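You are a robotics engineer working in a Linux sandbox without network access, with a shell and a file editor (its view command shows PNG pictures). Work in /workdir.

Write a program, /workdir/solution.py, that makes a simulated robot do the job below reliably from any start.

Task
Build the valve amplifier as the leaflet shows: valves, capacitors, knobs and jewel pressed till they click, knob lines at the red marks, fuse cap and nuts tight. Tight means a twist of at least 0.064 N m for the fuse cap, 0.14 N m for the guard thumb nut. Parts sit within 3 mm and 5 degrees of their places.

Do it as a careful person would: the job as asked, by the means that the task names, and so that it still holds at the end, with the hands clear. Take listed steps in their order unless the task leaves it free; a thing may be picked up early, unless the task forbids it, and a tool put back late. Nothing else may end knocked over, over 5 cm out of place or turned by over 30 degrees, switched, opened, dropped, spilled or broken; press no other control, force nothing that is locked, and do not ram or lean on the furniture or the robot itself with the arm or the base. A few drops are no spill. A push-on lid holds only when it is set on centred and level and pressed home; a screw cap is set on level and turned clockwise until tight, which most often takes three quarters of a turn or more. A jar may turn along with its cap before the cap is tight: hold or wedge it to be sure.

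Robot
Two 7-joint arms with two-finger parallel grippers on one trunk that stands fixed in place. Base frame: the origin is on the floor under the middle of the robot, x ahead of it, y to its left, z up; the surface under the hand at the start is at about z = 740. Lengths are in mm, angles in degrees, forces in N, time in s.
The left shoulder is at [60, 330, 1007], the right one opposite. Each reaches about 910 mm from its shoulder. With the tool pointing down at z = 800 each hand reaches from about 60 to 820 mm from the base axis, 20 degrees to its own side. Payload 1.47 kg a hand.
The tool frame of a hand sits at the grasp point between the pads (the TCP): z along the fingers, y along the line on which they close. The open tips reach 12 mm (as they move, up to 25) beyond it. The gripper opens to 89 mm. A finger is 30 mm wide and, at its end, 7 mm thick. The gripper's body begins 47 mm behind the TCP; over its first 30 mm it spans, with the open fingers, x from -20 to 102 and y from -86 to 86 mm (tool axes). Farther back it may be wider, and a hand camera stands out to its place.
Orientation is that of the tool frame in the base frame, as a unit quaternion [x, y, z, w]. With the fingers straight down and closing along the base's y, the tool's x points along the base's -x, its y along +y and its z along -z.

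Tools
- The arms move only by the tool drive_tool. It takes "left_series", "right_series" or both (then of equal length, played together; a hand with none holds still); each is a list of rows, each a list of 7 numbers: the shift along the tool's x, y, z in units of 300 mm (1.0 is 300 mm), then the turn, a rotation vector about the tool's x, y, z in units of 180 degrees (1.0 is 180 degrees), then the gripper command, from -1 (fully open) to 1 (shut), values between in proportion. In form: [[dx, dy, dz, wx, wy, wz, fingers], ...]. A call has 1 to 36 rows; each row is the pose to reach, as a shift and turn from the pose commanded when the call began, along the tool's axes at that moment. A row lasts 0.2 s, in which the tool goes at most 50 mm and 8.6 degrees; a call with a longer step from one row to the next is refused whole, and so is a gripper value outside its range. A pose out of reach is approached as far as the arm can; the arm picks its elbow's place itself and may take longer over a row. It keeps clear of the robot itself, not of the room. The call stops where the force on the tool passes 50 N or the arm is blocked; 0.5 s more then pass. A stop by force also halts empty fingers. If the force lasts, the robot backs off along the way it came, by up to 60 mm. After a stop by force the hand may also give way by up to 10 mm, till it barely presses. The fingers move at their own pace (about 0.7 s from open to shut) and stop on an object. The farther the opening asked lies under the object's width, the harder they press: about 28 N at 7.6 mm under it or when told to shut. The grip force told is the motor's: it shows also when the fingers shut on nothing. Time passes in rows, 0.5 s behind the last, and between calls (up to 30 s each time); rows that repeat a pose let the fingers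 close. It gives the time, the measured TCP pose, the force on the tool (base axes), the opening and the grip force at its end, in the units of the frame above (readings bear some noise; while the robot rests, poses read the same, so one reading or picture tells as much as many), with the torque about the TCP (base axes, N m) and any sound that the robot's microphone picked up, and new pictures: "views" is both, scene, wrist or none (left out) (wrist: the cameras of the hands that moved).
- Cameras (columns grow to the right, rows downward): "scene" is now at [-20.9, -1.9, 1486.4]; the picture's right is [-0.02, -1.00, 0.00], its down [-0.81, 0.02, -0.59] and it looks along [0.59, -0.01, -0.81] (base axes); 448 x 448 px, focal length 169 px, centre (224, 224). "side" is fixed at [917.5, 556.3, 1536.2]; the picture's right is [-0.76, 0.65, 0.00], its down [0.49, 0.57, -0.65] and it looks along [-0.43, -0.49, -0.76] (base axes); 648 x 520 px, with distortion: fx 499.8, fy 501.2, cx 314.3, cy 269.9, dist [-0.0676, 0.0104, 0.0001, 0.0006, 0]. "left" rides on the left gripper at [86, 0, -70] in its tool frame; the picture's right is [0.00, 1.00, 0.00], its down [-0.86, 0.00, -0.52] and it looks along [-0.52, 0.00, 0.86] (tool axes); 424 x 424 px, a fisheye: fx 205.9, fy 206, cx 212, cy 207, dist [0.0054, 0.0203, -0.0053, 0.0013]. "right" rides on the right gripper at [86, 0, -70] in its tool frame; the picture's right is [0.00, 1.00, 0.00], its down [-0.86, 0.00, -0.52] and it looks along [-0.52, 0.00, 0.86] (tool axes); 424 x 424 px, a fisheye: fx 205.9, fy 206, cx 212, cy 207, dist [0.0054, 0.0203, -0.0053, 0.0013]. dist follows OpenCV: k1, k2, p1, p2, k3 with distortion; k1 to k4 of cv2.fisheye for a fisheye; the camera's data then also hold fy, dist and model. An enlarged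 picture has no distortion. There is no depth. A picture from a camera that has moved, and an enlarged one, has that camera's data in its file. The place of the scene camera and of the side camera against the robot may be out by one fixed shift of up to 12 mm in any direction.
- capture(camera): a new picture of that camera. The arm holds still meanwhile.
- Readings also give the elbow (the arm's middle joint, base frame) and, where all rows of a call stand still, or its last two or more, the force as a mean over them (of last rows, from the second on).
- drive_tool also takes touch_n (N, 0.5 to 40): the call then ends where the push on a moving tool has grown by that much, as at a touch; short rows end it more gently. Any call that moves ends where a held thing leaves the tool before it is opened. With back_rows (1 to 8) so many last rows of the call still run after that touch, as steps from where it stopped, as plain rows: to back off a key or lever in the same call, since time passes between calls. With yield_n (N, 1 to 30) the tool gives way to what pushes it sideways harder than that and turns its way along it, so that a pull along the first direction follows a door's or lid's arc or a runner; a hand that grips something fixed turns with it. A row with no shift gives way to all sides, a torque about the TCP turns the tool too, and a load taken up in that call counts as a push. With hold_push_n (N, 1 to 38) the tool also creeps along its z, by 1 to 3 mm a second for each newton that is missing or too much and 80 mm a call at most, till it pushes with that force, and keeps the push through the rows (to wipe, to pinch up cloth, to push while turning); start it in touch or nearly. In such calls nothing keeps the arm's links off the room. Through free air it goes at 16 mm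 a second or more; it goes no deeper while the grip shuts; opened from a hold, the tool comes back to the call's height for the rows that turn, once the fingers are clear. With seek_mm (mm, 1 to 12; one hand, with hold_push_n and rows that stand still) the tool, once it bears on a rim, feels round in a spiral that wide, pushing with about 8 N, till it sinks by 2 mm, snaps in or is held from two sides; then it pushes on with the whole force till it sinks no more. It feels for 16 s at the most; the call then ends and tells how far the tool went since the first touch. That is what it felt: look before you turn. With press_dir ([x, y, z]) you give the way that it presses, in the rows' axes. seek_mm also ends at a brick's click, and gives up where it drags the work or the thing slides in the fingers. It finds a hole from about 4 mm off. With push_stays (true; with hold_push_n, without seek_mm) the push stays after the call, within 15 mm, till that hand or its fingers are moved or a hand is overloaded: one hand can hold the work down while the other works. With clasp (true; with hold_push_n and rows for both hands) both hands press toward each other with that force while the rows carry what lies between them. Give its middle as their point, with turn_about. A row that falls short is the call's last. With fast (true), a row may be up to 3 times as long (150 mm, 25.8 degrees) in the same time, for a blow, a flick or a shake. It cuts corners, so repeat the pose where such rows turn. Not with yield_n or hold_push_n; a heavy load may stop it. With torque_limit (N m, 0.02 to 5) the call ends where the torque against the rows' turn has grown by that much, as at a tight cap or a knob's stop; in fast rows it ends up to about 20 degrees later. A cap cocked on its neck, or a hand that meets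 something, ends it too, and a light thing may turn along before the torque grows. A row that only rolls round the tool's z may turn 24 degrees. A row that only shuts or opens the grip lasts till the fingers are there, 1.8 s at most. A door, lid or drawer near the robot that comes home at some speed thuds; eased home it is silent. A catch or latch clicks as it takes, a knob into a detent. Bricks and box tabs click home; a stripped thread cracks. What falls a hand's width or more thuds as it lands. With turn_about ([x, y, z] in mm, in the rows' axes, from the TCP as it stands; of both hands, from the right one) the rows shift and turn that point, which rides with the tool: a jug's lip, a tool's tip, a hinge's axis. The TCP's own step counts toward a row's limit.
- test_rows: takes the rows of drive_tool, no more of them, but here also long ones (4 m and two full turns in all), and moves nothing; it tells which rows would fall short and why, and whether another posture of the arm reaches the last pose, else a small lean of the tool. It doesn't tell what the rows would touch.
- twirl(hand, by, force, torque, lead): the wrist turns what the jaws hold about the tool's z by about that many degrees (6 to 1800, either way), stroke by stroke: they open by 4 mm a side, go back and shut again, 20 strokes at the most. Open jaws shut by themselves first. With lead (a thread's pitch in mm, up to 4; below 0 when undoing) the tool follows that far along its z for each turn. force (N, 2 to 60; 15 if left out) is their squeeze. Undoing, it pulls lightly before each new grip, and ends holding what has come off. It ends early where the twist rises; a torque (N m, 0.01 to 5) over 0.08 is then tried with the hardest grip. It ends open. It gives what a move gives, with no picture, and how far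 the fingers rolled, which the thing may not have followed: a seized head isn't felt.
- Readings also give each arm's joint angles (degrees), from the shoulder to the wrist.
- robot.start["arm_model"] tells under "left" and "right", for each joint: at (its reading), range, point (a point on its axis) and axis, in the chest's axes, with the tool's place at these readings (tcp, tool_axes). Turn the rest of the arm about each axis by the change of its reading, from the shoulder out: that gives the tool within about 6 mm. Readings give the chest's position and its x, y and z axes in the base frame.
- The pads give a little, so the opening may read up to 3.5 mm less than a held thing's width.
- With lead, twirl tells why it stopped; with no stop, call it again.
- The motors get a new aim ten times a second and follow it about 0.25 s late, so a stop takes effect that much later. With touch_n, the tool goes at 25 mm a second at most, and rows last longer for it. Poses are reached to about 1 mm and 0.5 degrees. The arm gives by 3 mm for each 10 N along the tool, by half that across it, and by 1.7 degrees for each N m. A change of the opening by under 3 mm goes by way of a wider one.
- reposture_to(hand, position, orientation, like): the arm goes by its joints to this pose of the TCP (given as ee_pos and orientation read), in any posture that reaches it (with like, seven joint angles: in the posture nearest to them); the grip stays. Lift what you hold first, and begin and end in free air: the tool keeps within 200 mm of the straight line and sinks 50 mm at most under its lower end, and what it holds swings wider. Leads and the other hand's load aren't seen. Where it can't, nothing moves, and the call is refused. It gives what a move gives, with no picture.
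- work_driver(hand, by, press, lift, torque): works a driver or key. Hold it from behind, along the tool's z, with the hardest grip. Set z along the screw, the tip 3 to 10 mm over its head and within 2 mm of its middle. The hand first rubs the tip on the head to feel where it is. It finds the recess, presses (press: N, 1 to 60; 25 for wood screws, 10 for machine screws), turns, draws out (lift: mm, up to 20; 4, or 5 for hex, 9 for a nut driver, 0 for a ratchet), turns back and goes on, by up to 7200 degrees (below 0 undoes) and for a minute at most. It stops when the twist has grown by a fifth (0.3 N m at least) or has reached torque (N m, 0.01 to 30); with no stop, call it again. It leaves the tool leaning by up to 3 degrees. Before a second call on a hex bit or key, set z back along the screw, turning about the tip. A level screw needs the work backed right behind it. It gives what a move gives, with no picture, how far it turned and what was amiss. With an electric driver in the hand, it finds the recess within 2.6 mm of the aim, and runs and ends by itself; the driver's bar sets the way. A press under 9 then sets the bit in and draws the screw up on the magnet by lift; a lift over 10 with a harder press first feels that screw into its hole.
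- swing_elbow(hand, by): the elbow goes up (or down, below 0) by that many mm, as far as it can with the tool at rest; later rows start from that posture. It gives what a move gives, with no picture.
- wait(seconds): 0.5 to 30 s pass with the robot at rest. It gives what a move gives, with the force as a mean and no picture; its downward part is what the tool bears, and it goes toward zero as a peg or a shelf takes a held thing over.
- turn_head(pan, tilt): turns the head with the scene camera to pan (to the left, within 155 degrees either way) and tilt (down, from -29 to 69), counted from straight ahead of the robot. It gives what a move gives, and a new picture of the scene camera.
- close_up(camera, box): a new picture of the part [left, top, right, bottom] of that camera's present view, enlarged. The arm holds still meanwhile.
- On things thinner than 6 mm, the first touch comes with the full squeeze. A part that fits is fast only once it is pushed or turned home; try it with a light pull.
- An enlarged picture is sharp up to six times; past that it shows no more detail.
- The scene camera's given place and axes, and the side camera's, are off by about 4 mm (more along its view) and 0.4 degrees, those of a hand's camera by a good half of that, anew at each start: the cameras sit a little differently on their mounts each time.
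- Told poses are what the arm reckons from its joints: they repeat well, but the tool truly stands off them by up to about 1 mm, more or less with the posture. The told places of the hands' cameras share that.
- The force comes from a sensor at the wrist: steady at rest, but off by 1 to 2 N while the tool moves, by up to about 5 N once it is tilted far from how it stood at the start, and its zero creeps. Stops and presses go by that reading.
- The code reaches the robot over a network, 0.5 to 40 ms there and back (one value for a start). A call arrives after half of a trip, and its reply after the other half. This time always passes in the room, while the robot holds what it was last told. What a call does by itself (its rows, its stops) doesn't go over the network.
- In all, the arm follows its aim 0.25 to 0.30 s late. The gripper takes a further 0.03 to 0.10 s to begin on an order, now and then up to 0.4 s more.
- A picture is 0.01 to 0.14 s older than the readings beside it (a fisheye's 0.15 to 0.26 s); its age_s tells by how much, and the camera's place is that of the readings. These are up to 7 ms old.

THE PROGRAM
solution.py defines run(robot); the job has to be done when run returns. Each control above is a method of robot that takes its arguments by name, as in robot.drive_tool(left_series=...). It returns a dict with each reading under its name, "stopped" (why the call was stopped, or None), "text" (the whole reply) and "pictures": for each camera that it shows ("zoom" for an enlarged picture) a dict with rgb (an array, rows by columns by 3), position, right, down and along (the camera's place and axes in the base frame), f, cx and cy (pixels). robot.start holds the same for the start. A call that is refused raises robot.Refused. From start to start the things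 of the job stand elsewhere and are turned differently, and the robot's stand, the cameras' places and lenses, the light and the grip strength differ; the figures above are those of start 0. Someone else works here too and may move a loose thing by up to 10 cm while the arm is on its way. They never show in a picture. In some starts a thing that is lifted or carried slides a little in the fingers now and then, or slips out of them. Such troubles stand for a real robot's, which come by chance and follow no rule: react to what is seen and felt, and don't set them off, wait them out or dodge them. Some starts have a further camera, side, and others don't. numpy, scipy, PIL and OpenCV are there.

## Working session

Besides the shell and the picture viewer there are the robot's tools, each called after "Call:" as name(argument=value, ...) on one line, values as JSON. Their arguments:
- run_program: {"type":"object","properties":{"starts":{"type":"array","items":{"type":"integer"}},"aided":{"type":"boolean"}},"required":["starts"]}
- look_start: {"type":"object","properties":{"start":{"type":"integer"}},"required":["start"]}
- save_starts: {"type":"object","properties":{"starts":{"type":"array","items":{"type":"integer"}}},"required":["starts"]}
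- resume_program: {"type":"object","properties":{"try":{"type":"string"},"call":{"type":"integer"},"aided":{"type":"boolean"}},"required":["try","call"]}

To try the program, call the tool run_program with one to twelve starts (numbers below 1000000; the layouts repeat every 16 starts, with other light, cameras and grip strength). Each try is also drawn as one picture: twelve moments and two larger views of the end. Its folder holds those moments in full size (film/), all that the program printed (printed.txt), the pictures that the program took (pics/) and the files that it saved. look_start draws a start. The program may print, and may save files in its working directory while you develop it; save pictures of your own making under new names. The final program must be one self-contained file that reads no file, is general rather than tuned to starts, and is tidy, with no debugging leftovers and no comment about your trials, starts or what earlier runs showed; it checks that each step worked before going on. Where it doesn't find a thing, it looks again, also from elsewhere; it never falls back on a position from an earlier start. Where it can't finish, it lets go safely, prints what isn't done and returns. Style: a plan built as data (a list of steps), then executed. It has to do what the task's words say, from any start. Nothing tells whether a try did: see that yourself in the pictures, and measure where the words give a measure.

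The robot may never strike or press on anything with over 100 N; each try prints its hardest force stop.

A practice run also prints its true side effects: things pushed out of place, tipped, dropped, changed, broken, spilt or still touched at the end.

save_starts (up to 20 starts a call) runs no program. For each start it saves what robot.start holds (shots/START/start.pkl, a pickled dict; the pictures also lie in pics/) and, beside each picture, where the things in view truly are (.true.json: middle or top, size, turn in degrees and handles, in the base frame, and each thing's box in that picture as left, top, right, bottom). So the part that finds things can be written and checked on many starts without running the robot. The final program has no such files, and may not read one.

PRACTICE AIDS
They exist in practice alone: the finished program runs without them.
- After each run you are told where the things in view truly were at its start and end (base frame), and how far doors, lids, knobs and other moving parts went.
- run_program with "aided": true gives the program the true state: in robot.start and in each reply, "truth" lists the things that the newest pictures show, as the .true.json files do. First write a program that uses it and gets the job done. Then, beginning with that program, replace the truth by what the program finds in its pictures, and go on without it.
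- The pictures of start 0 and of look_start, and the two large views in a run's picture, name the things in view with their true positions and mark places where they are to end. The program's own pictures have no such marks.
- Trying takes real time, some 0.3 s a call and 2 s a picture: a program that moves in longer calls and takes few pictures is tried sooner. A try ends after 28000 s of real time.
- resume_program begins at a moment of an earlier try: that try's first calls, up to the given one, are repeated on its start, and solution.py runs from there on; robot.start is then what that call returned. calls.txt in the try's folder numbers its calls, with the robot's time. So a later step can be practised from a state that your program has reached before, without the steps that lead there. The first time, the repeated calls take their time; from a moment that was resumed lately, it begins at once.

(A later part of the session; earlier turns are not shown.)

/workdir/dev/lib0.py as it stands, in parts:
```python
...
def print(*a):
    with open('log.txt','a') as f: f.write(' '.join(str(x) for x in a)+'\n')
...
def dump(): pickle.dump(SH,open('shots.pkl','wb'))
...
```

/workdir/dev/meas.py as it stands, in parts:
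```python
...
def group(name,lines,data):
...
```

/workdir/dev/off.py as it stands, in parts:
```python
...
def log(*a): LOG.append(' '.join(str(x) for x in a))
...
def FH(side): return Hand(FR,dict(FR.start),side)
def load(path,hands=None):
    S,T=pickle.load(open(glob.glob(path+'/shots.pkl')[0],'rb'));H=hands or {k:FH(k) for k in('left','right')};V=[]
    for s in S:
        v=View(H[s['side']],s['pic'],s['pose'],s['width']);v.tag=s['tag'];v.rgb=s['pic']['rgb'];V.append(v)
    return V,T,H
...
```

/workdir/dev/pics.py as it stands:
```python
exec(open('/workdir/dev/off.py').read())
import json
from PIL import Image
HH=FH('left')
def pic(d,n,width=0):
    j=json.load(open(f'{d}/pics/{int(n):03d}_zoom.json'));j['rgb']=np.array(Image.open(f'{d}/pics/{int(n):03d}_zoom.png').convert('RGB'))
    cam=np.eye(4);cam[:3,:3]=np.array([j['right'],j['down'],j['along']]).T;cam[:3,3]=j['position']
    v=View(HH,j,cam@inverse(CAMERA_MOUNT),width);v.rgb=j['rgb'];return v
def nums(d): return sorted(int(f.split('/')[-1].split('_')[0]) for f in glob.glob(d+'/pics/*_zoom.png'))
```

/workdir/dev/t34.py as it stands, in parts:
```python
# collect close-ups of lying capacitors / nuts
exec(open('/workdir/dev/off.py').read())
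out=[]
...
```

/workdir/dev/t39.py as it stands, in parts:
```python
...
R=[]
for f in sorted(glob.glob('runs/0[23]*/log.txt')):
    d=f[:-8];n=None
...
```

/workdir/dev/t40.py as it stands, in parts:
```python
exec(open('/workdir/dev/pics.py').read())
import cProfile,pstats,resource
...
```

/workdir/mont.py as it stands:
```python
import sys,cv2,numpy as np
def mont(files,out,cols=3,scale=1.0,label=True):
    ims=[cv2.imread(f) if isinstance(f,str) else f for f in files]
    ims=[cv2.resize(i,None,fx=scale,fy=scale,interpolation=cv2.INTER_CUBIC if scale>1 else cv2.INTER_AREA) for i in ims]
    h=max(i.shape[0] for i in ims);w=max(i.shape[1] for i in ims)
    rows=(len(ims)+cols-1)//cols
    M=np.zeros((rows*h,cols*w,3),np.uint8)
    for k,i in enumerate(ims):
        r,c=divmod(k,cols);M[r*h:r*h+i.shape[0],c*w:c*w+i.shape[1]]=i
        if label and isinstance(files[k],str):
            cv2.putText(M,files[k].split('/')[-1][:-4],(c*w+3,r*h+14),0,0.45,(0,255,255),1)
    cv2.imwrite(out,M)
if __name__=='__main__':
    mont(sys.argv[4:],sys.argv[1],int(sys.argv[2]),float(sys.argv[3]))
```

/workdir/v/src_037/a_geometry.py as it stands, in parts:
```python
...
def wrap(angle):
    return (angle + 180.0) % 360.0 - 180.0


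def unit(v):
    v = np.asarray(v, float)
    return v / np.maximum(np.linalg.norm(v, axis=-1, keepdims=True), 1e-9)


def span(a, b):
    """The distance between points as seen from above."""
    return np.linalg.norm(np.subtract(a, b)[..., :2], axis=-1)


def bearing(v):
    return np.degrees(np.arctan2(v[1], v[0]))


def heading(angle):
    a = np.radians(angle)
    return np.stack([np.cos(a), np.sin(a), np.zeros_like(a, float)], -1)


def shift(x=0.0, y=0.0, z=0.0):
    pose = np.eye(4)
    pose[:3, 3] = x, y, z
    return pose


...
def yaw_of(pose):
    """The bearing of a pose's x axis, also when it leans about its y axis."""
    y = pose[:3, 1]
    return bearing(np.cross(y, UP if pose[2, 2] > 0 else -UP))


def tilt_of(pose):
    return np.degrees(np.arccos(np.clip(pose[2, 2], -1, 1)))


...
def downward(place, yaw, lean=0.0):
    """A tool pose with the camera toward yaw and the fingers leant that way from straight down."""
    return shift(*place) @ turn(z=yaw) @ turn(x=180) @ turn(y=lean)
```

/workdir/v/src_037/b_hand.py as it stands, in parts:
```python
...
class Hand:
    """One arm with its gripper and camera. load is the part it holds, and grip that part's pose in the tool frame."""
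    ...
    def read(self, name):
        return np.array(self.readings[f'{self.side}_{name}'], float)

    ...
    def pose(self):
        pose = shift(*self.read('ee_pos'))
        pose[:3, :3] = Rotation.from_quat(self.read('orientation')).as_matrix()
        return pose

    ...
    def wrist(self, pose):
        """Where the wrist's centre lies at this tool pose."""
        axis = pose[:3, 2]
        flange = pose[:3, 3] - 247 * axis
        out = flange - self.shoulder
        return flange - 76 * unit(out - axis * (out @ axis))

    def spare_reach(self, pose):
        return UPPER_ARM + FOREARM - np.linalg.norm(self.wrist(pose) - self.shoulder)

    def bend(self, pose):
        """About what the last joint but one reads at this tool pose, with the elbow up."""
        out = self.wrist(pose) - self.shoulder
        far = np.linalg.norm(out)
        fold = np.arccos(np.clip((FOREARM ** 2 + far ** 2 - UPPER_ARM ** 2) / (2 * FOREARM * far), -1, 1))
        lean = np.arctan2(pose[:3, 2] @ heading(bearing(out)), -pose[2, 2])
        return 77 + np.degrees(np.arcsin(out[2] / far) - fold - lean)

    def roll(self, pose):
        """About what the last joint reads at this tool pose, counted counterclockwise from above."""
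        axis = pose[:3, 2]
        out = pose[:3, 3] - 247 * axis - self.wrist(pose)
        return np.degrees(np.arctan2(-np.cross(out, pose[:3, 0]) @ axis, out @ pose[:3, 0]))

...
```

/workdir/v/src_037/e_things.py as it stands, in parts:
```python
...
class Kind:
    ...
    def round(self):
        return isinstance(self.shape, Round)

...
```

View /workdir/v/a.png

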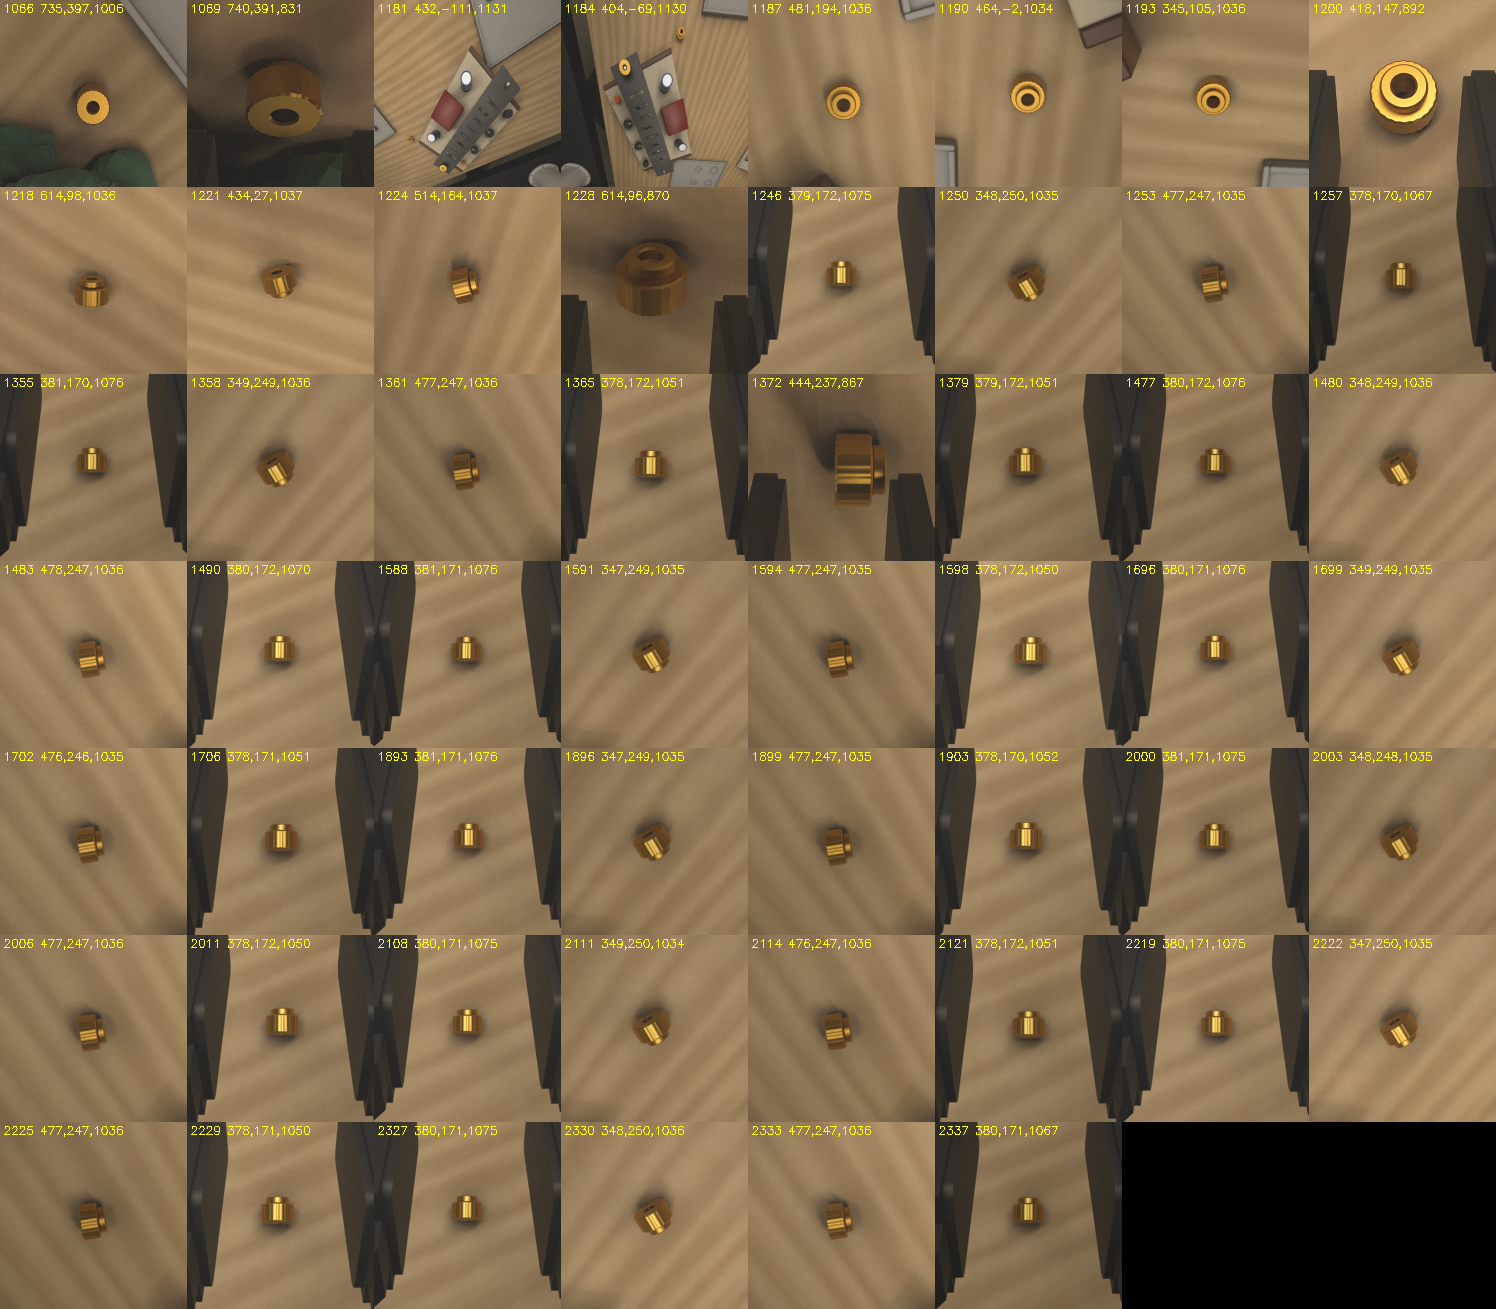

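```bash
cd /workdir && python3 - <<'E'
exec(open('/workdir/dev/pics.py').read())
d='runs/037_start86'
for n in (1218,1228,1246,1257,1365,1372,1379):
    v=pic(d,n);t=v.tool;h=HH if n>1230 else FH('right')
    print(n,t[:3,3],'axis',t[:3,2],'lean',round(180-tilt_of(t)),'yaw',round(yaw_of(t)),'wrist',h.wrist(t),'rho',round(float(span(h.wrist(t),h.shoulder))),'bend',round(h.bend(t)),'roll',round(h.roll(t)))
t=pic(d,1246).tool
for z in (965,900,850,800,760):
    q=shift(z=z-t[2,3])@t;print(z,HH.wrist(q),round(float(span(HH.wrist(q),HH.shoulder))),round(HH.bend(q)),round(HH.spare_reach(q)))
E
grep -n "close_up" runs/037_start86/calls.txt | wc -l; python3 - <<'E'
import glob
N=sorted(int(f.split('/')[-1].split('_')[0]) for f in glob.glob('/workdir/runs/037_start86/pics/*_zoom.png'))
C=[l.split() for l in open('/workdir/runs/037_start86/calls.txt') if 'close_up' in l]
for n in (1066,1069,1181,1187,1218,1246,1253,1257): print(n,C[N.index(n)])
E
```

```text
1218 [540.24  54.12 966.43] axis [-0.   -0.01 -1.  ] lean 0 yaw 31 wrist [ 481.14    8.12 1213.77] rho 540 bend 74 roll -8
1228 [539.34  54.21 799.62] axis [ 0.  0. -1.] lean 0 yaw 29 wrist [ 479.99    6.26 1046.52] rho 538 bend 50 roll -9
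1246 [395.6  163.15 965.31] axis [ 0.78 -0.38 -0.49] lean 61 yaw -26 wrist [ 169.39  275.33 1020.37] rho 122 bend -32 roll 1
1257 [394.75 162.75 957.24] axis [ 0.79 -0.37 -0.49] lean 60 yaw -25 wrist [ 168.62  274.53 1013.4 ] rho 122 bend -35 roll 3
1365 [393.82 164.21 941.89] axis [ 0.78 -0.37 -0.5 ] lean 60 yaw -25 wrist [167.78 275.85 998.68] rho 120 bend -42 roll 3
1372 [406.01 159.66 797.15] axis [ 0.  0. -1.] lean 0 yaw 64 wrist [ 337.62  193.18 1044.1 ] rho 309 bend 31 roll 90
1379 [394.85 163.69 941.59] axis [ 0.78 -0.39 -0.5 ] lean 60 yaw -27 wrist [169.1  275.94 998.34] rho 122 bend -42 roll -1
965 [ 169.4   275.33 1020.06] 122 -32 526
900 [169.6  275.74 955.07] 122 -62 516
850 [170.09 276.71 905.09] 122 -81 489
800 [183.65 298.45 859.64] 127 -90 454
760 [237.51 244.82 947.41] 197 -58 443
762
1066 ['1005', '1579.7', 's', 'close_up']
1069 ['1008', '1583.2', 's', 'close_up']
1181 ['1119', '1702.4', 's', 'close_up']
1187 ['1125', '1711.5', 's', 'close_up']
1218 ['1151', '1771.6', 's', 'close_up']
1246 ['1179', '1826.8', 's', 'close_up']
1253 ['1185', '1835.2', 's', 'close_up']
1257 ['1189', '1841.6', 's', 'close_up']
```

```bash
cd /workdir && cat > dev/t42.py <<'E'
exec(open('/workdir/dev/off.py').read())
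import re
if not os.path.exists('v/qdata.pkl'):
    D=[]
    for f in sorted(glob.glob('runs/0[23]*/log.txt')):
        q=None
        for l in open(f):
            m=re.search(r'q=\[(.*?)\]',l)
            if m: q=[int(x) for x in m.group(1).split()];side=l.split()[2]
            if l.rstrip().endswith(' picture') and l.strip().startswith('#') and q:
                try: s=pickle.load(open(f'{f[:-8]}/shots/{int(l.split()[0][1:]):04d}.pkl','rb'))
                except Exception: continue
                if s['side'][0]==side and 180-tilt_of(s['pose'])>15: D.append((s['side'],s['pose'],q))
    pickle.dump(D,open('v/qdata.pkl','wb'))
D=pickle.load(open('v/qdata.pkl','rb'));H={k:FH(k) for k in('left','right')}
old=Hand.wrist
def new(self,pose):
    axis = pose[:3, 2]
    flange = pose[:3, 3] - 247 * axis
    out = heading(bearing(flange - self.shoulder))
    return flange - 76 * unit(out - axis * (out @ axis))
for w in old,new:
    Hand.wrist=w
    E=np.array([(180-tilt_of(p),wrap(H[s].roll(p)*H[s].sign-q[3]),H[s].bend(p)-q[2],q[1],p[2,3]) for s,p,q in D])
    for lo,hi in (15,25),(25,45),(45,80):
        e=E[(E[:,0]>lo)&(E[:,0]<=hi)];print(w.__name__,lo,hi,len(e),'roll',np.percentile(abs(e[:,1]),[50,90,100]),'bend',np.percentile(abs(e[:,2]),[50,90,100]))
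h=H['left']
for lean in 40,50,60,70:
    print(lean,[(d,round(float(span(h.wrist(t),h.shoulder))),round(h.bend(t))) for d in range(360,661,40) for t in [downward(h.shoulder*(1,1,0)+(d,0,755),0,lean)]])
print(sorted([(round(180-tilt_of(p)),round(float(span(p[:3,3],H[s].shoulder))),round(p[2,3]),q[1],q[2],round(H[s].bend(p))) for s,p,q in D if 180-tilt_of(p)>45 and p[2,3]<900]))
E
OMP_NUM_THREADS=1 python3 dev/t42.py
```

```text
wrist 15 25 1380 roll [ 8.75 13.67 24.53] bend [1.17 3.17 5.2 ]
wrist 25 45 53 roll [ 42.43 116.6  137.01] bend [13.08 57.09 68.96]
wrist 45 80 33 roll [ 51.41 104.09 130.37] bend [ 15.21  81.72 131.8 ]
new 15 25 1380 roll [ 6.62 10.78 23.55] bend [1.16 3.15 5.2 ]
new 25 45 53 roll [ 40.35 116.61 137.97] bend [12.88 57.09 68.97]
new 45 80 33 roll [ 38.12 112.38 135.1 ] bend [ 13.22  83.12 159.34]
40 [(360, 143, -59), (400, 183, -52), (440, 223, -46), (480, 263, -41), (520, 303, -35), (560, 343, -30), (600, 383, -25), (640, 423, -20)]
50 [(360, 122, -82), (400, 162, -73), (440, 202, -66), (480, 242, -60), (520, 282, -54), (560, 322, -48), (600, 362, -42), (640, 402, -37)]
60 [(360, 108, -101), (400, 148, -92), (440, 188, -84), (480, 228, -77), (520, 268, -71), (560, 308, -64), (600, 348, -58), (640, 388, -53)]
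70 [(360, 102, -116), (400, 142, -107), (440, 182, -99), (480, 222, -92), (520, 262, -85), (560, 302, -79), (600, 342, -72), (640, 382, -66)]
[(50, 361, 897, 134, 14, -32), (50, 375, 811, 143, 29, -57), (50, 461, 811, 136, 27, -45), (50, 472, 808, 154, 23, -49), (50, 628, 793, -10, -35, -35), (50, 813, 821, -64, 2, -6), (50, 823, 821, 55, 3, -4), (60, 305, 783, -149, 55, -104), (60, 359, 784, 152, 52, -91), (60, 386, 802, -175, 46, -88), (60, 414, 779, -36, -89, -76), (60, 427, 782, 6, -37, -65), (60, 431, 831, -15, -26, -48), (60, 442, 778, -4, -82, -81), (60, 444, 779, 0, -81, -81), (60, 457, 792, 7, -77, -76), (60, 457, 808, 14, -76, -73), (60, 644, 780, 30, -41, -45), (60, 820, 787, 120, 9, -20)]
```

```bash
cd /workdir && ls && wc -l src/* && diff -r src v/src_037 && cmp solution.py v/final_037.py && cat src/b_hand.py
```

```text
__pycache__
build.py
dev
dv.sh
lg.sh
mk.sh
mont.py
pics
runs
shots
solution.py
src
start0
tools_dump.py
v
  106 src/a_geometry.py
  205 src/b_hand.py
   66 src/c_view.py
  201 src/d_shapes.py
  152 src/e_things.py
  125 src/f_search.py
  233 src/g_bench.py
  244 src/h_grasp.py
  470 src/i_work.py
   17 src/j_main.py
 1819 total
# ---------------------------------------------------------------- hands

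OPEN = 89.0
CLEAR = TABLE + 200
UPPER_ARM, FOREARM = 297.5, 351.0
CAMERA_MOUNT = shift(86, 0, -70) @ turn(y=-31.15) @ turn(z=90)
FISHEYE_F, FISHEYE_CENTRE, FISHEYE_K = 205.9, (212.0, 207.0), (0.0054, 0.0203, -0.0053, 0.0013)


def tip_reach(width):
    """How far the finger tips stand beyond the TCP at this opening."""
    return np.sqrt(55.0 ** 2 - (width / 2 - 9) ** 2) - 29.9


def gripper_boxes(width):
    """Fingers, knuckles, body and camera as boxes (x0, x1, y0, y1, z0, z1) in the tool frame."""
    tip, inner = tip_reach(width), width / 2
    finger = [(16, inner, inner + 7, tip - 10, tip), (16, inner, inner + 14, tip - 46, tip - 10),
              (14, inner, inner + 25, tip - 56, tip - 46), (10, inner, inner + 40, tip - 66, tip - 56),
              (8, inner, min(inner + 51, 86), tip - 95, tip - 66)]
    boxes = [(-x, x, *sorted((s * y0, s * y1)), z0, z1) for x, y0, y1, z0, z1 in finger for s in (-1, 1)]
    return boxes + [(-23, 23, -52, 52, -80, -47), (-37, 37, -52, 52, -153, -80), (-60, -30, -22, 22, -120, -84),
                    (74, 110, -13, 13, -100, -66), (37, 80, -6, 6, -130, -90), (-45, 45, -45, 45, -200, -153)]


@cache
def gripper_corners(width):
    return np.concatenate([corners(box) for box in gripper_boxes(width)])


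def camera_at(eye, yaw, lean):
    """The tool pose that puts the camera here."""
    pose = downward((0, 0, 0), yaw, lean)
    return shift(*(eye - apply(pose, CAMERA_MOUNT[:3, 3]))) @ pose


class Hand:
    """One arm with its gripper and camera. load is the part it holds, and grip that part's pose in the tool frame."""

    def __init__(self, robot, readings, side):
        self.robot, self.readings, self.side = robot, readings, side
        self.sign = 1 if side == 'left' else -1
        self.shoulder = np.array(robot.start['arm_model'][side]['point'][0]) + robot.start['chest position']
        self.camera = CAMERA_MOUNT.copy()
        self.opening = OPEN
        self.load = self.grip = None
        self.sounds = []

    def read(self, name):
        return np.array(self.readings[f'{self.side}_{name}'], float)

    @property
    def pose(self):
        pose = shift(*self.read('ee_pos'))
        pose[:3, :3] = Rotation.from_quat(self.read('orientation')).as_matrix()
        return pose

    @property
    def width(self):
        return float(self.read('grip_width'))

    @property
    def force(self):
        return self.read('contact_force')

    @property
    def clicked(self):
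        """Whether a part has clicked home, and not come off again, since the sounds were cleared."""
        heard = [word for line in self.sounds for word in re.findall('snap|pop', line)]
        return heard[-1:] == ['snap']

    @property
    def dropped(self):
        return bool(self.load) and self.width < 0.5 * self.load.kind.shape.size[1]

    @property
    def held(self):
        """The pose of the load."""
        return self.pose @ self.grip

    def call(self, control, **arguments):
        reply = getattr(self.robot, control)(**arguments)
        self.readings.update(reply)
        self.sounds += [line for line in reply['text'].splitlines() if line.startswith('heard')]
        log_call(self, control, arguments, reply)
        if self.dropped:
            raise Trouble(f'the {self.load.kind.name} slipped out of the fingers')
        return reply

    def wrist(self, pose):
        """Where the wrist's centre lies at this tool pose."""
        axis = pose[:3, 2]
        flange = pose[:3, 3] - 247 * axis
        out = flange - self.shoulder
        return flange - 76 * unit(out - axis * (out @ axis))

    def spare_reach(self, pose):
        return UPPER_ARM + FOREARM - np.linalg.norm(self.wrist(pose) - self.shoulder)

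    def bend(self, pose):
        """About what the last joint but one reads at this tool pose, with the elbow up."""
        out = self.wrist(pose) - self.shoulder
        far = np.linalg.norm(out)
        fold = np.arccos(np.clip((FOREARM ** 2 + far ** 2 - UPPER_ARM ** 2) / (2 * FOREARM * far), -1, 1))
        lean = np.arctan2(pose[:3, 2] @ heading(bearing(out)), -pose[2, 2])
        return 77 + np.degrees(np.arcsin(out[2] / far) - fold - lean)

    def roll(self, pose):
        """About what the last joint reads at this tool pose, counted counterclockwise from above."""
        axis = pose[:3, 2]
        out = pose[:3, 3] - 247 * axis - self.wrist(pose)
        return np.degrees(np.arctan2(-np.cross(out, pose[:3, 0]) @ axis, out @ pose[:3, 0]))

    def drive(self, steps, **options):
        """Plays poses given in the tool's frame. Tells why it stopped, if it did."""
        fingers = float(1 - 2 * np.clip(self.opening, 0, OPEN) / OPEN)
        rows = [[*(step[:3, 3] / 300).tolist(), *(turn_of(step) / 180).tolist(), fingers] for step in steps]
        return self.call('drive_tool', **{self.side + '_series': rows}, **options)['stopped']

    def move(self, goal, step=40.0, rest=0, **options):
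        """Goes along a straight line. Tells why it stopped, if it did."""
        way = inverse(self.pose) @ goal
        count = int(max(np.linalg.norm(way[:3, 3]) / step, np.linalg.norm(turn_of(way)) / 7.5)) + 1
        count = min(count, 36 - rest)
        steps = [shift(*way[:3, 3] * k / count) @ turn(*turn_of(way) * k / count) for k in range(1, count + 1)]
        return self.drive(steps + [way] * rest, **options)

    def go(self, goal, step=40.0, rest=0, **options):
        """Goes along a straight line through free air."""
        if self.move(goal, step, rest, **options) and np.linalg.norm((goal - self.pose)[:3, 3]) > 3:
            raise Trouble(f'the {self.side} hand was stopped on its way')

    def nudge(self, way, step=10.0, rest=0, **options):
        """Shifts the tool's aim by this much in the base frame, also while the tool bears on something."""
        return self.move(shift(*way) @ self.pose, step, rest, **options)

    def spin(self, angle, step, rest=0, **options):
        """Rolls the tool clockwise round its axis, by less than half a turn. Tells why it stopped, if it did."""
        count = int(abs(angle) / step) + 1
        return self.drive([turn(z=angle * min(k / count, 1)) for k in range(1, count + rest + 1)], **options)

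    def set_opening(self, opening):
        self.opening = opening
        self.drive([np.eye(4)] * 2)

    def drawn_in(self, pose):
        """This pose, shifted toward the shoulder till the arm reaches it."""
        inward = heading(bearing(self.shoulder - pose[:3, 3]))
        poses = (shift(*inward * k) @ pose for k in range(0, 400, 3))
        return next((near for near in poses if self.spare_reach(near) > 8), pose)

    def headroom(self, pose):
        """How far this pose is to be lifted for the gripper and its load to pass over all that is on the table."""
        lowest = apply(pose, gripper_corners(20))[:, 2].min()
        if self.load:
            lowest = min(lowest, apply(pose @ self.grip, self.load.kind.shape.surface())[:, 2].min())
        return max(CLEAR - lowest, 0)

    def above(self, pose):
        return self.drawn_in(shift(z=self.headroom(pose)) @ pose)

    def rise(self):
        """Goes straight up, or as nearly so as the arm's reach allows."""
        pose = self.pose
        if (lift := self.headroom(pose)) > 8:
            heights = np.linspace(0, lift, int(lift / 25) + 2)[1:]
            self.drive([inverse(pose) @ self.drawn_in(shift(z=z) @ pose) for z in heights])

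    def reposture(self, goal):
        """Goes to a pose by the joints, with the elbow up. Tells whether the arm found a way there."""
        swing = -self.sign * bearing(self.wrist(goal) - self.shoulder)
        try:
            self.call('reposture_to', hand=self.side, position=goal[:3, 3].tolist(),
                      orientation=Rotation.from_matrix(goal[:3, :3]).as_quat().tolist(),
                      like=np.array([swing, 0, 0, 100, 0, self.bend(goal), self.sign * self.roll(goal)]).tolist())
        except self.robot.Refused:
            log('REFUSED', goal[:3, 3], traceback.format_exc().splitlines()[-1])
            return False
        return True

    def travel(self, goal):
        """Goes to the place above a pose, by way of the height where nothing is in the way."""
        goal = self.above(goal)
        self.rise()
        way = inverse(self.pose) @ goal
        far = np.linalg.norm(way[:3, 3]) > 120 or np.linalg.norm(turn_of(way)) > 35
        if (far or abs(self.roll(goal) - self.roll(self.pose)) > 90) and not self.reposture(goal):
            for end in self.pose, goal:
                self.reposture(self.above(downward(end[:3, 3], yaw_of(end))))
            self.reposture(goal)
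        self.go(goal, rest=1)

    def picture(self, middle, radius):
        """An enlarged picture of the ball of this radius round a point."""
        pose = self.pose
        ray = apply(inverse(pose @ self.camera), middle)
        off_axis = np.arccos(ray[2] / np.linalg.norm(ray))
        bent = off_axis * (1 + sum(k * off_axis ** (2 * n + 2) for n, k in enumerate(FISHEYE_K)))
        half = np.clip(FISHEYE_F * np.arctan(radius / np.linalg.norm(ray)), 35, 150)
        centre = np.clip(FISHEYE_CENTRE + FISHEYE_F * bent * unit(ray[:2]), half, 424 - half)
        reply = self.robot.close_up(camera=self.side, box=[round(v) for v in (*(centre - half), *(centre + half))])
        log_picture(self, reply, pose)
        return View(self, reply['pictures']['zoom'], pose, self.width)
```

```bash
cd /workdir && cat src/h_grasp.py
```

```text
# ---------------------------------------------------------------- choosing grasps

PLAY = 10.0
HOVER = 12.0


@dataclass
class Transfer:
    """A way to move a part: the hand, the part's pose in the tool frame, the width gripped, and where it goes."""
    hand: Hand
    grip: np.ndarray
    width: float
    goal: np.ndarray
    to_seat: bool
    cost: float


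def pinching(point, yaw, lean, width, bite, offset=0.0):
    """The tool pose that has this point between the pads, bite from their tips and offset toward their lower side."""
    return downward(point, yaw, lean) @ shift(offset * np.sign(lean), 0, bite - tip_reach(width))


def ways_to_take(part):
    """Tool poses that take a part, with the width between the pads. A lying part is taken across or by its ends."""
    kind, (length, width, height) = part.kind, part.kind.shape.size
    if not part.upright:
        if part.lying:
            half, holds = width / 2, [(0.42, 0, width), (0.55, 0, width), (0.7, 0, width), (0.5, 90, height)]
        else:
            half, holds = height / 2, [(0.5, yaw, width) for yaw in range(0, 180, 15)]
        raised = part.middle[2] - half > TABLE + TRAY_FLOOR / 2
        dip = np.clip(part.middle[2] - TABLE - TRAY_NESTS, 3.5, 9) if raised else 9
        dip = min(dip, max(half - 2.2, 1.4))
        for (share, yaw, across), side, lean in product(holds, (0, 180), range(-60, 61, 10)):
            sine, cosine = abs(np.sin(np.radians(lean))), np.cos(np.radians(lean))
            offset = 16 - min(8, dip)
            yield pinching(apply(part.pose, share * height * UP), bearing(part.pose[:3, 2]) + yaw + side, lean, across,
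                           (dip - (16 - offset) * sine) / cosine, offset), across
        return
    tips = kind.tips if part.pose[2, 3] > TABLE + TRAY_RIM else max(kind.tips, 1.7)
    bite = min(12, (height - tips) / 2)
    for yaw, lean in product(range(0, 360, 15 if kind.round else 90), range(-20, 71, 10) if kind.round else [0]):
        across = length if yaw % 180 else width
        sine, cosine = abs(np.sin(np.radians(lean))), np.cos(np.radians(lean))
        offset = 8 * (height < 25)
        level = max(tips + bite, min(tips, 4) + bite * cosine + (16 - offset) * sine)
        if across + PLAY < OPEN and (level < height - 2 or not lean):
            yield pinching(apply(part.pose, level * UP), yaw_of(part.pose) + yaw, lean, across, bite, offset), across


def clearance(tool, width, points):
    """The gap between these points and the gripper, on its way in along its axis."""
    boxes = np.array(gripper_boxes(width))
    low, high = boxes[:, 0::2] - (0, 0, 300), boxes[:, 1::2]
    local = apply(inverse(tool), points)
    local = local[(abs(local[:, :2] - (25, 0)) < 105).all(1) & (local[:, 2] < 45), None]
    return np.maximum(low - local, local - high).max(2).min(initial=20.0)


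def in_the_way(tool, target, points):
    """How far these points reach into the camera's sight of a target."""
    sight = apply(tool, CAMERA_MOUNT[:3, 3]) - target
    rays = points[points[:, 2] > target[2] + 5] - target
    along = np.clip(rays @ unit(sight), 0, np.linalg.norm(sight))
    return 16 - np.linalg.norm(rays - along[:, None] * unit(sight), axis=1).min(initial=16.0)


def strain(hand, tool, width, points, lift=30.0):
    """How awkward this tool pose is; without bound if the arm cannot take it or would hit something."""
    reach, roll = min(hand.spare_reach(tool), hand.spare_reach(shift(z=lift) @ tool)), abs(hand.roll(tool))
    lowest = apply(tool, gripper_corners(width))[:, 2].min()
    lean = 180 - tilt_of(tool)
    sideways = lean * (1 - heading(bearing(tool[:3, 3] - hand.shoulder)) @ heading(bearing(tool[:3, 2])))
    cramp = max(230 - span(hand.wrist(tool), hand.shoulder), 0)
    if reach < 4 or roll > 155 or lowest < TABLE + 1.5 or sideways > 55 or cramp > 80 or hand.bend(tool) < -82:
        return np.inf
    gap = clearance(tool, width + PLAY, points[points[:, 2] > lowest - 1])
    return 30 / gap + 20 / reach + 2 * (roll / 150) ** 4 + (lean + sideways + cramp) / 10 if gap > 1 else np.inf


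def free_spots(room, hand, part, count=6):
    """Places on the bare table where this hand can comfortably set a part down and take it again."""
    reach = span(GRID, hand.shoulder)
    merit = np.minimum(room, 90) - abs(reach - 480) / 5 - abs(GRID[..., 1] - hand.sign * 150) / 15
    merit[(room < min(25 + part.kind.shape.size[0] / 2, 0.7 * room.max())) | (reach < 330) | (reach > 660)] = -np.inf
    spots = []
    while len(spots) < count and np.isfinite(merit.max()):
        spots.append(GRID[np.unravel_index(merit.argmax(), merit.shape)])
        merit[span(GRID, spots[-1]) < 70] = -np.inf
    return spots


def takes_of(bench, hands, part, *without):
    """The clear ways to take a part, easiest first: cost, hand, the part's pose in the tool frame, and width."""
    points, missed = bench.obstacles(part, *without), bench.missed(part)
    near = points[span(points, part.middle) < 280]
    takes = [(cost + angle_between(hand.pose, tool) / 200 + in_the_way(tool @ shift(z=-40), part.middle, near) / 3
              + sum(15 for old in missed if angle_between(old, tool) < 25), hand, inverse(tool) @ part.pose, width)
             for hand in hands for tool, width in ways_to_take(part)
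             if (cost := strain(hand, tool, width, near)) < np.inf]
    return sorted(takes, key=lambda take: take[0])


def best_transfer(takes, goals, points, steepest, lift=None, fall=0.0):
    """The easiest pair of a take and one of its goals.

    Seats are entered from this lift. Elsewhere the part may fall this far where the fingers touch the table first.
    """
    found, known = None, {}
    for cost, hand, grip, width in takes:
        if 180 - tilt_of(grip) > steepest or found and cost > found.cost:
            continue
        for extra, goal in goals(hand, grip):
            tool = goal @ inverse(grip)
            key = hand, *np.round(tool[:3, :3], 1).flat, *np.round(tool[:3, 3] / 5)
            if key not in known:
                near = points[span(points, goal[:3, 3]) < 280]
                drop = np.clip(TABLE + 2 - apply(tool, gripper_corners(width))[:, 2].min(), 0, fall)
                known[key] = strain(hand, shift(z=drop) @ tool, width, near, lift or 30) + drop
                if lift and known[key] < np.inf:
                    known[key] += in_the_way(shift(z=lift) @ tool, goal[:3, 3] + lift * UP, near) / 2
            if cost + extra + known[key] < (found.cost if found else np.inf):
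                found = Transfer(hand, grip, width, goal, bool(lift), cost + extra + known[key])
    return found


def plan_rest(bench, part, takes):
    """The best way to stand a part on a free spot, or else to lay it there."""
    room, points, surface = bench.free(), bench.obstacles(part), part.kind.shape.surface()
    radius, fall = part.kind.shape.size[0] / 2, 0 if part.kind.tall else 12
    spots = {hand: free_spots(room, hand, part) for hand in {take[1] for take in takes}}

    def places(hand, attitude, care):
        return [(rank / 3 + care * abs(swing), goal)
                for (rank, spot), swing in product(enumerate(spots[hand]), range(-180, 180, 30))
                for goal in [standing(*spot, bearing(hand.shoulder - spot) + swing) @ attitude]
                if room[cell_of(apply(goal, surface))].min() > 6]

    def on_foot(hand, _):
        return upright[hand]

    def on_side(hand, grip):
        for quarter in (0,) if part.lying else (-90, 90):
            laid = Part(part.kind, part.pose @ inverse(grip) @ turn(y=quarter) @ grip)
            attitude = inverse(standing(*laid.middle - radius * UP, bearing(laid.pose[:3, 2]))) @ laid.pose
            yield from places(hand, attitude, 0.1)

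    upright = {hand: places(hand, np.eye(4), 0) for hand in spots}
    found = best_transfer(takes, on_foot, points, 62, fall=fall)
    return found if found or part.upright else best_transfer(takes, on_side, points, 180, fall=fall)


def plan_transfer(bench, hands, part, step=None):
    """The best way to bring a part to a step's seat; failing that, to a free spot."""
    takes, found = takes_of(bench, hands, part), None
    if step:
        seats, steepest = [(0, bench.seat(step, facing)) for facing in step.facings], 1 if step.twist else 21
        found = best_transfer(takes, lambda *_: seats, bench.obstacles(part), steepest, step.entry + HOVER)
    return found or plan_rest(bench, part, takes)


def blocker_of(bench, hands, part):
    """A loose neighbour that keeps the fingers from a part and can itself be set aside."""
    for other in sorted(bench.parts, key=lambda other: span(other.middle, part.middle))[1:5]:
        if not other.seated and takes_of(bench, hands, part, other) and plan_transfer(bench, hands, other):
            return other
    return None


def shortfall(hands, errands, way=0.0):
    """How far the worst of these places, shifted this way, is beyond the easy reach of the hand on its part's side."""
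    return max([14 - min(hands, key=lambda hand: span(hand.shoulder, part.middle)).spare_reach(downward(place + way, 0))
                for part, place in errands] + [0.0])


def plan_way(bench, pose, size, drawback):
    """The shortest clear way to slide a box over the table that leaves little of this drawback."""
    room, outline = bench.free(cleared=within(pose, size, 3)), apply(pose, box_points((*size[:2], 0), 10))

    def cost(way):
        gap = room[cell_of(outline + np.linspace(0.25, 1, 4)[:, None, None] * way)].min()
        return np.linalg.norm(way) / 10 + drawback(way) + (300 / (gap + 3) if way.any() else 25)

    ways = map(np.array, product(range(0, -261, -10), range(-90, 91, 10), [0]))
    return min((way for way in ways if not 0 < np.linalg.norm(way) < 25), key=cost)


def chassis_way(bench, hands, tolerated):
    """How to slide the chassis so that the hands reach its seats, and the parts that lie close beside it."""
    loose = [(part, step) for step in PLAN for part in bench.loose(step.kind)]
    errands = [(part, apply(bench.chassis, step.seat) + UP * (step.entry + HOVER + step.kind.tips + 25))
               for part, step in loose]
    hemmed = [part.middle for part in {part for part, _ in loose}
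              if 0 < beyond(bench.chassis, CHASSIS.size, part.middle) < 45
              and not any(take[0] < 20 for take in takes_of(bench, hands, part))]
    if shortfall(hands, errands) < tolerated and not hemmed:
        return np.zeros(3)
    return plan_way(bench, bench.chassis, CHASSIS.size, lambda way: 2 * shortfall(hands, errands, way) + sum(
        5 * max(45 - beyond(bench.chassis, CHASSIS.size, middle - way), 0) for middle in hemmed))


def tray_way(bench, hands):
    """How to slide the plate's tray so that a hand reaches the plate."""
    errands = [(plate, plate.middle + 20 * UP) for plate in bench.loose(PLATE)
               if within(bench.trays[0], TRAYS[0].size, 0, plate.middle)]
    if shortfall(hands, errands) < 6:
        return np.zeros(3)
    return plan_way(bench, bench.trays[0], TRAYS[0].size, lambda way: 10 * shortfall(hands, errands, way))


def plan_drag(hands, holds, points, middle, way):
    """The hand, tool pose and width that best draw a thing this way by one of its holds."""
    drags = []
    for hand, (tool, width) in product(hands, holds):
        cost = strain(hand, tool, width, points) + strain(hand, shift(*way) @ tool, width, apply(shift(*way), points))
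        lever = abs(np.cross(tool[:3, 3] - middle, unit(way))[2])
        drags.append((cost + lever / 20 - 2 * abs(tool[:3, 1] @ unit(way)), hand, tool, width))
    cost, hand, tool, width = min(drags, key=lambda drag: drag[0])
    if cost == np.inf:
        raise Trouble('there is no way to take hold and draw')
    return hand, tool, width


def plan_chassis_drag(bench, hands, way):
    """The chassis is held by its transformer."""
    size = (66, 52) if bench.loose(COVER) else COVER.shape.size[:2]
    holds = [(bench.chassis @ pinching((0, 60, 78), yaw, lean, width, 12), width)
             for yaw, width in zip((90, 0, 270, 180), size * 2) for lean in range(0, 41, 10)]
    points = bench.obstacles()
    gripped = within(bench.chassis @ shift(y=60), size, 2, points)
    return plan_drag(hands, holds, points[~gripped], bench.chassis[:3, 3], way)


def plan_tray_drag(bench, hands, way):
    """The plate's tray is held by its wall, with the finger tips on its floor."""
    tray, (length, width, _) = bench.trays[0], TRAYS[0].size
    holds = [(tray @ turn(z=side) @ pinching((along, half - 2, TRAY_FLOOR), yaw, 0, 4, 0), 4)
             for side, half in zip((0, 90, 180, 270), (width / 2, length / 2) * 2)
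             for along, yaw in product(range(-80, 81, 20), (0, 180))]
    points = bench.obstacles()
    low = within(tray, TRAYS[0].size, 2, points) & (points[:, 2] < TABLE + TRAY_RIM + 1)
    return plan_drag(hands, holds, points[~low], tray[:3, 3], way)
```

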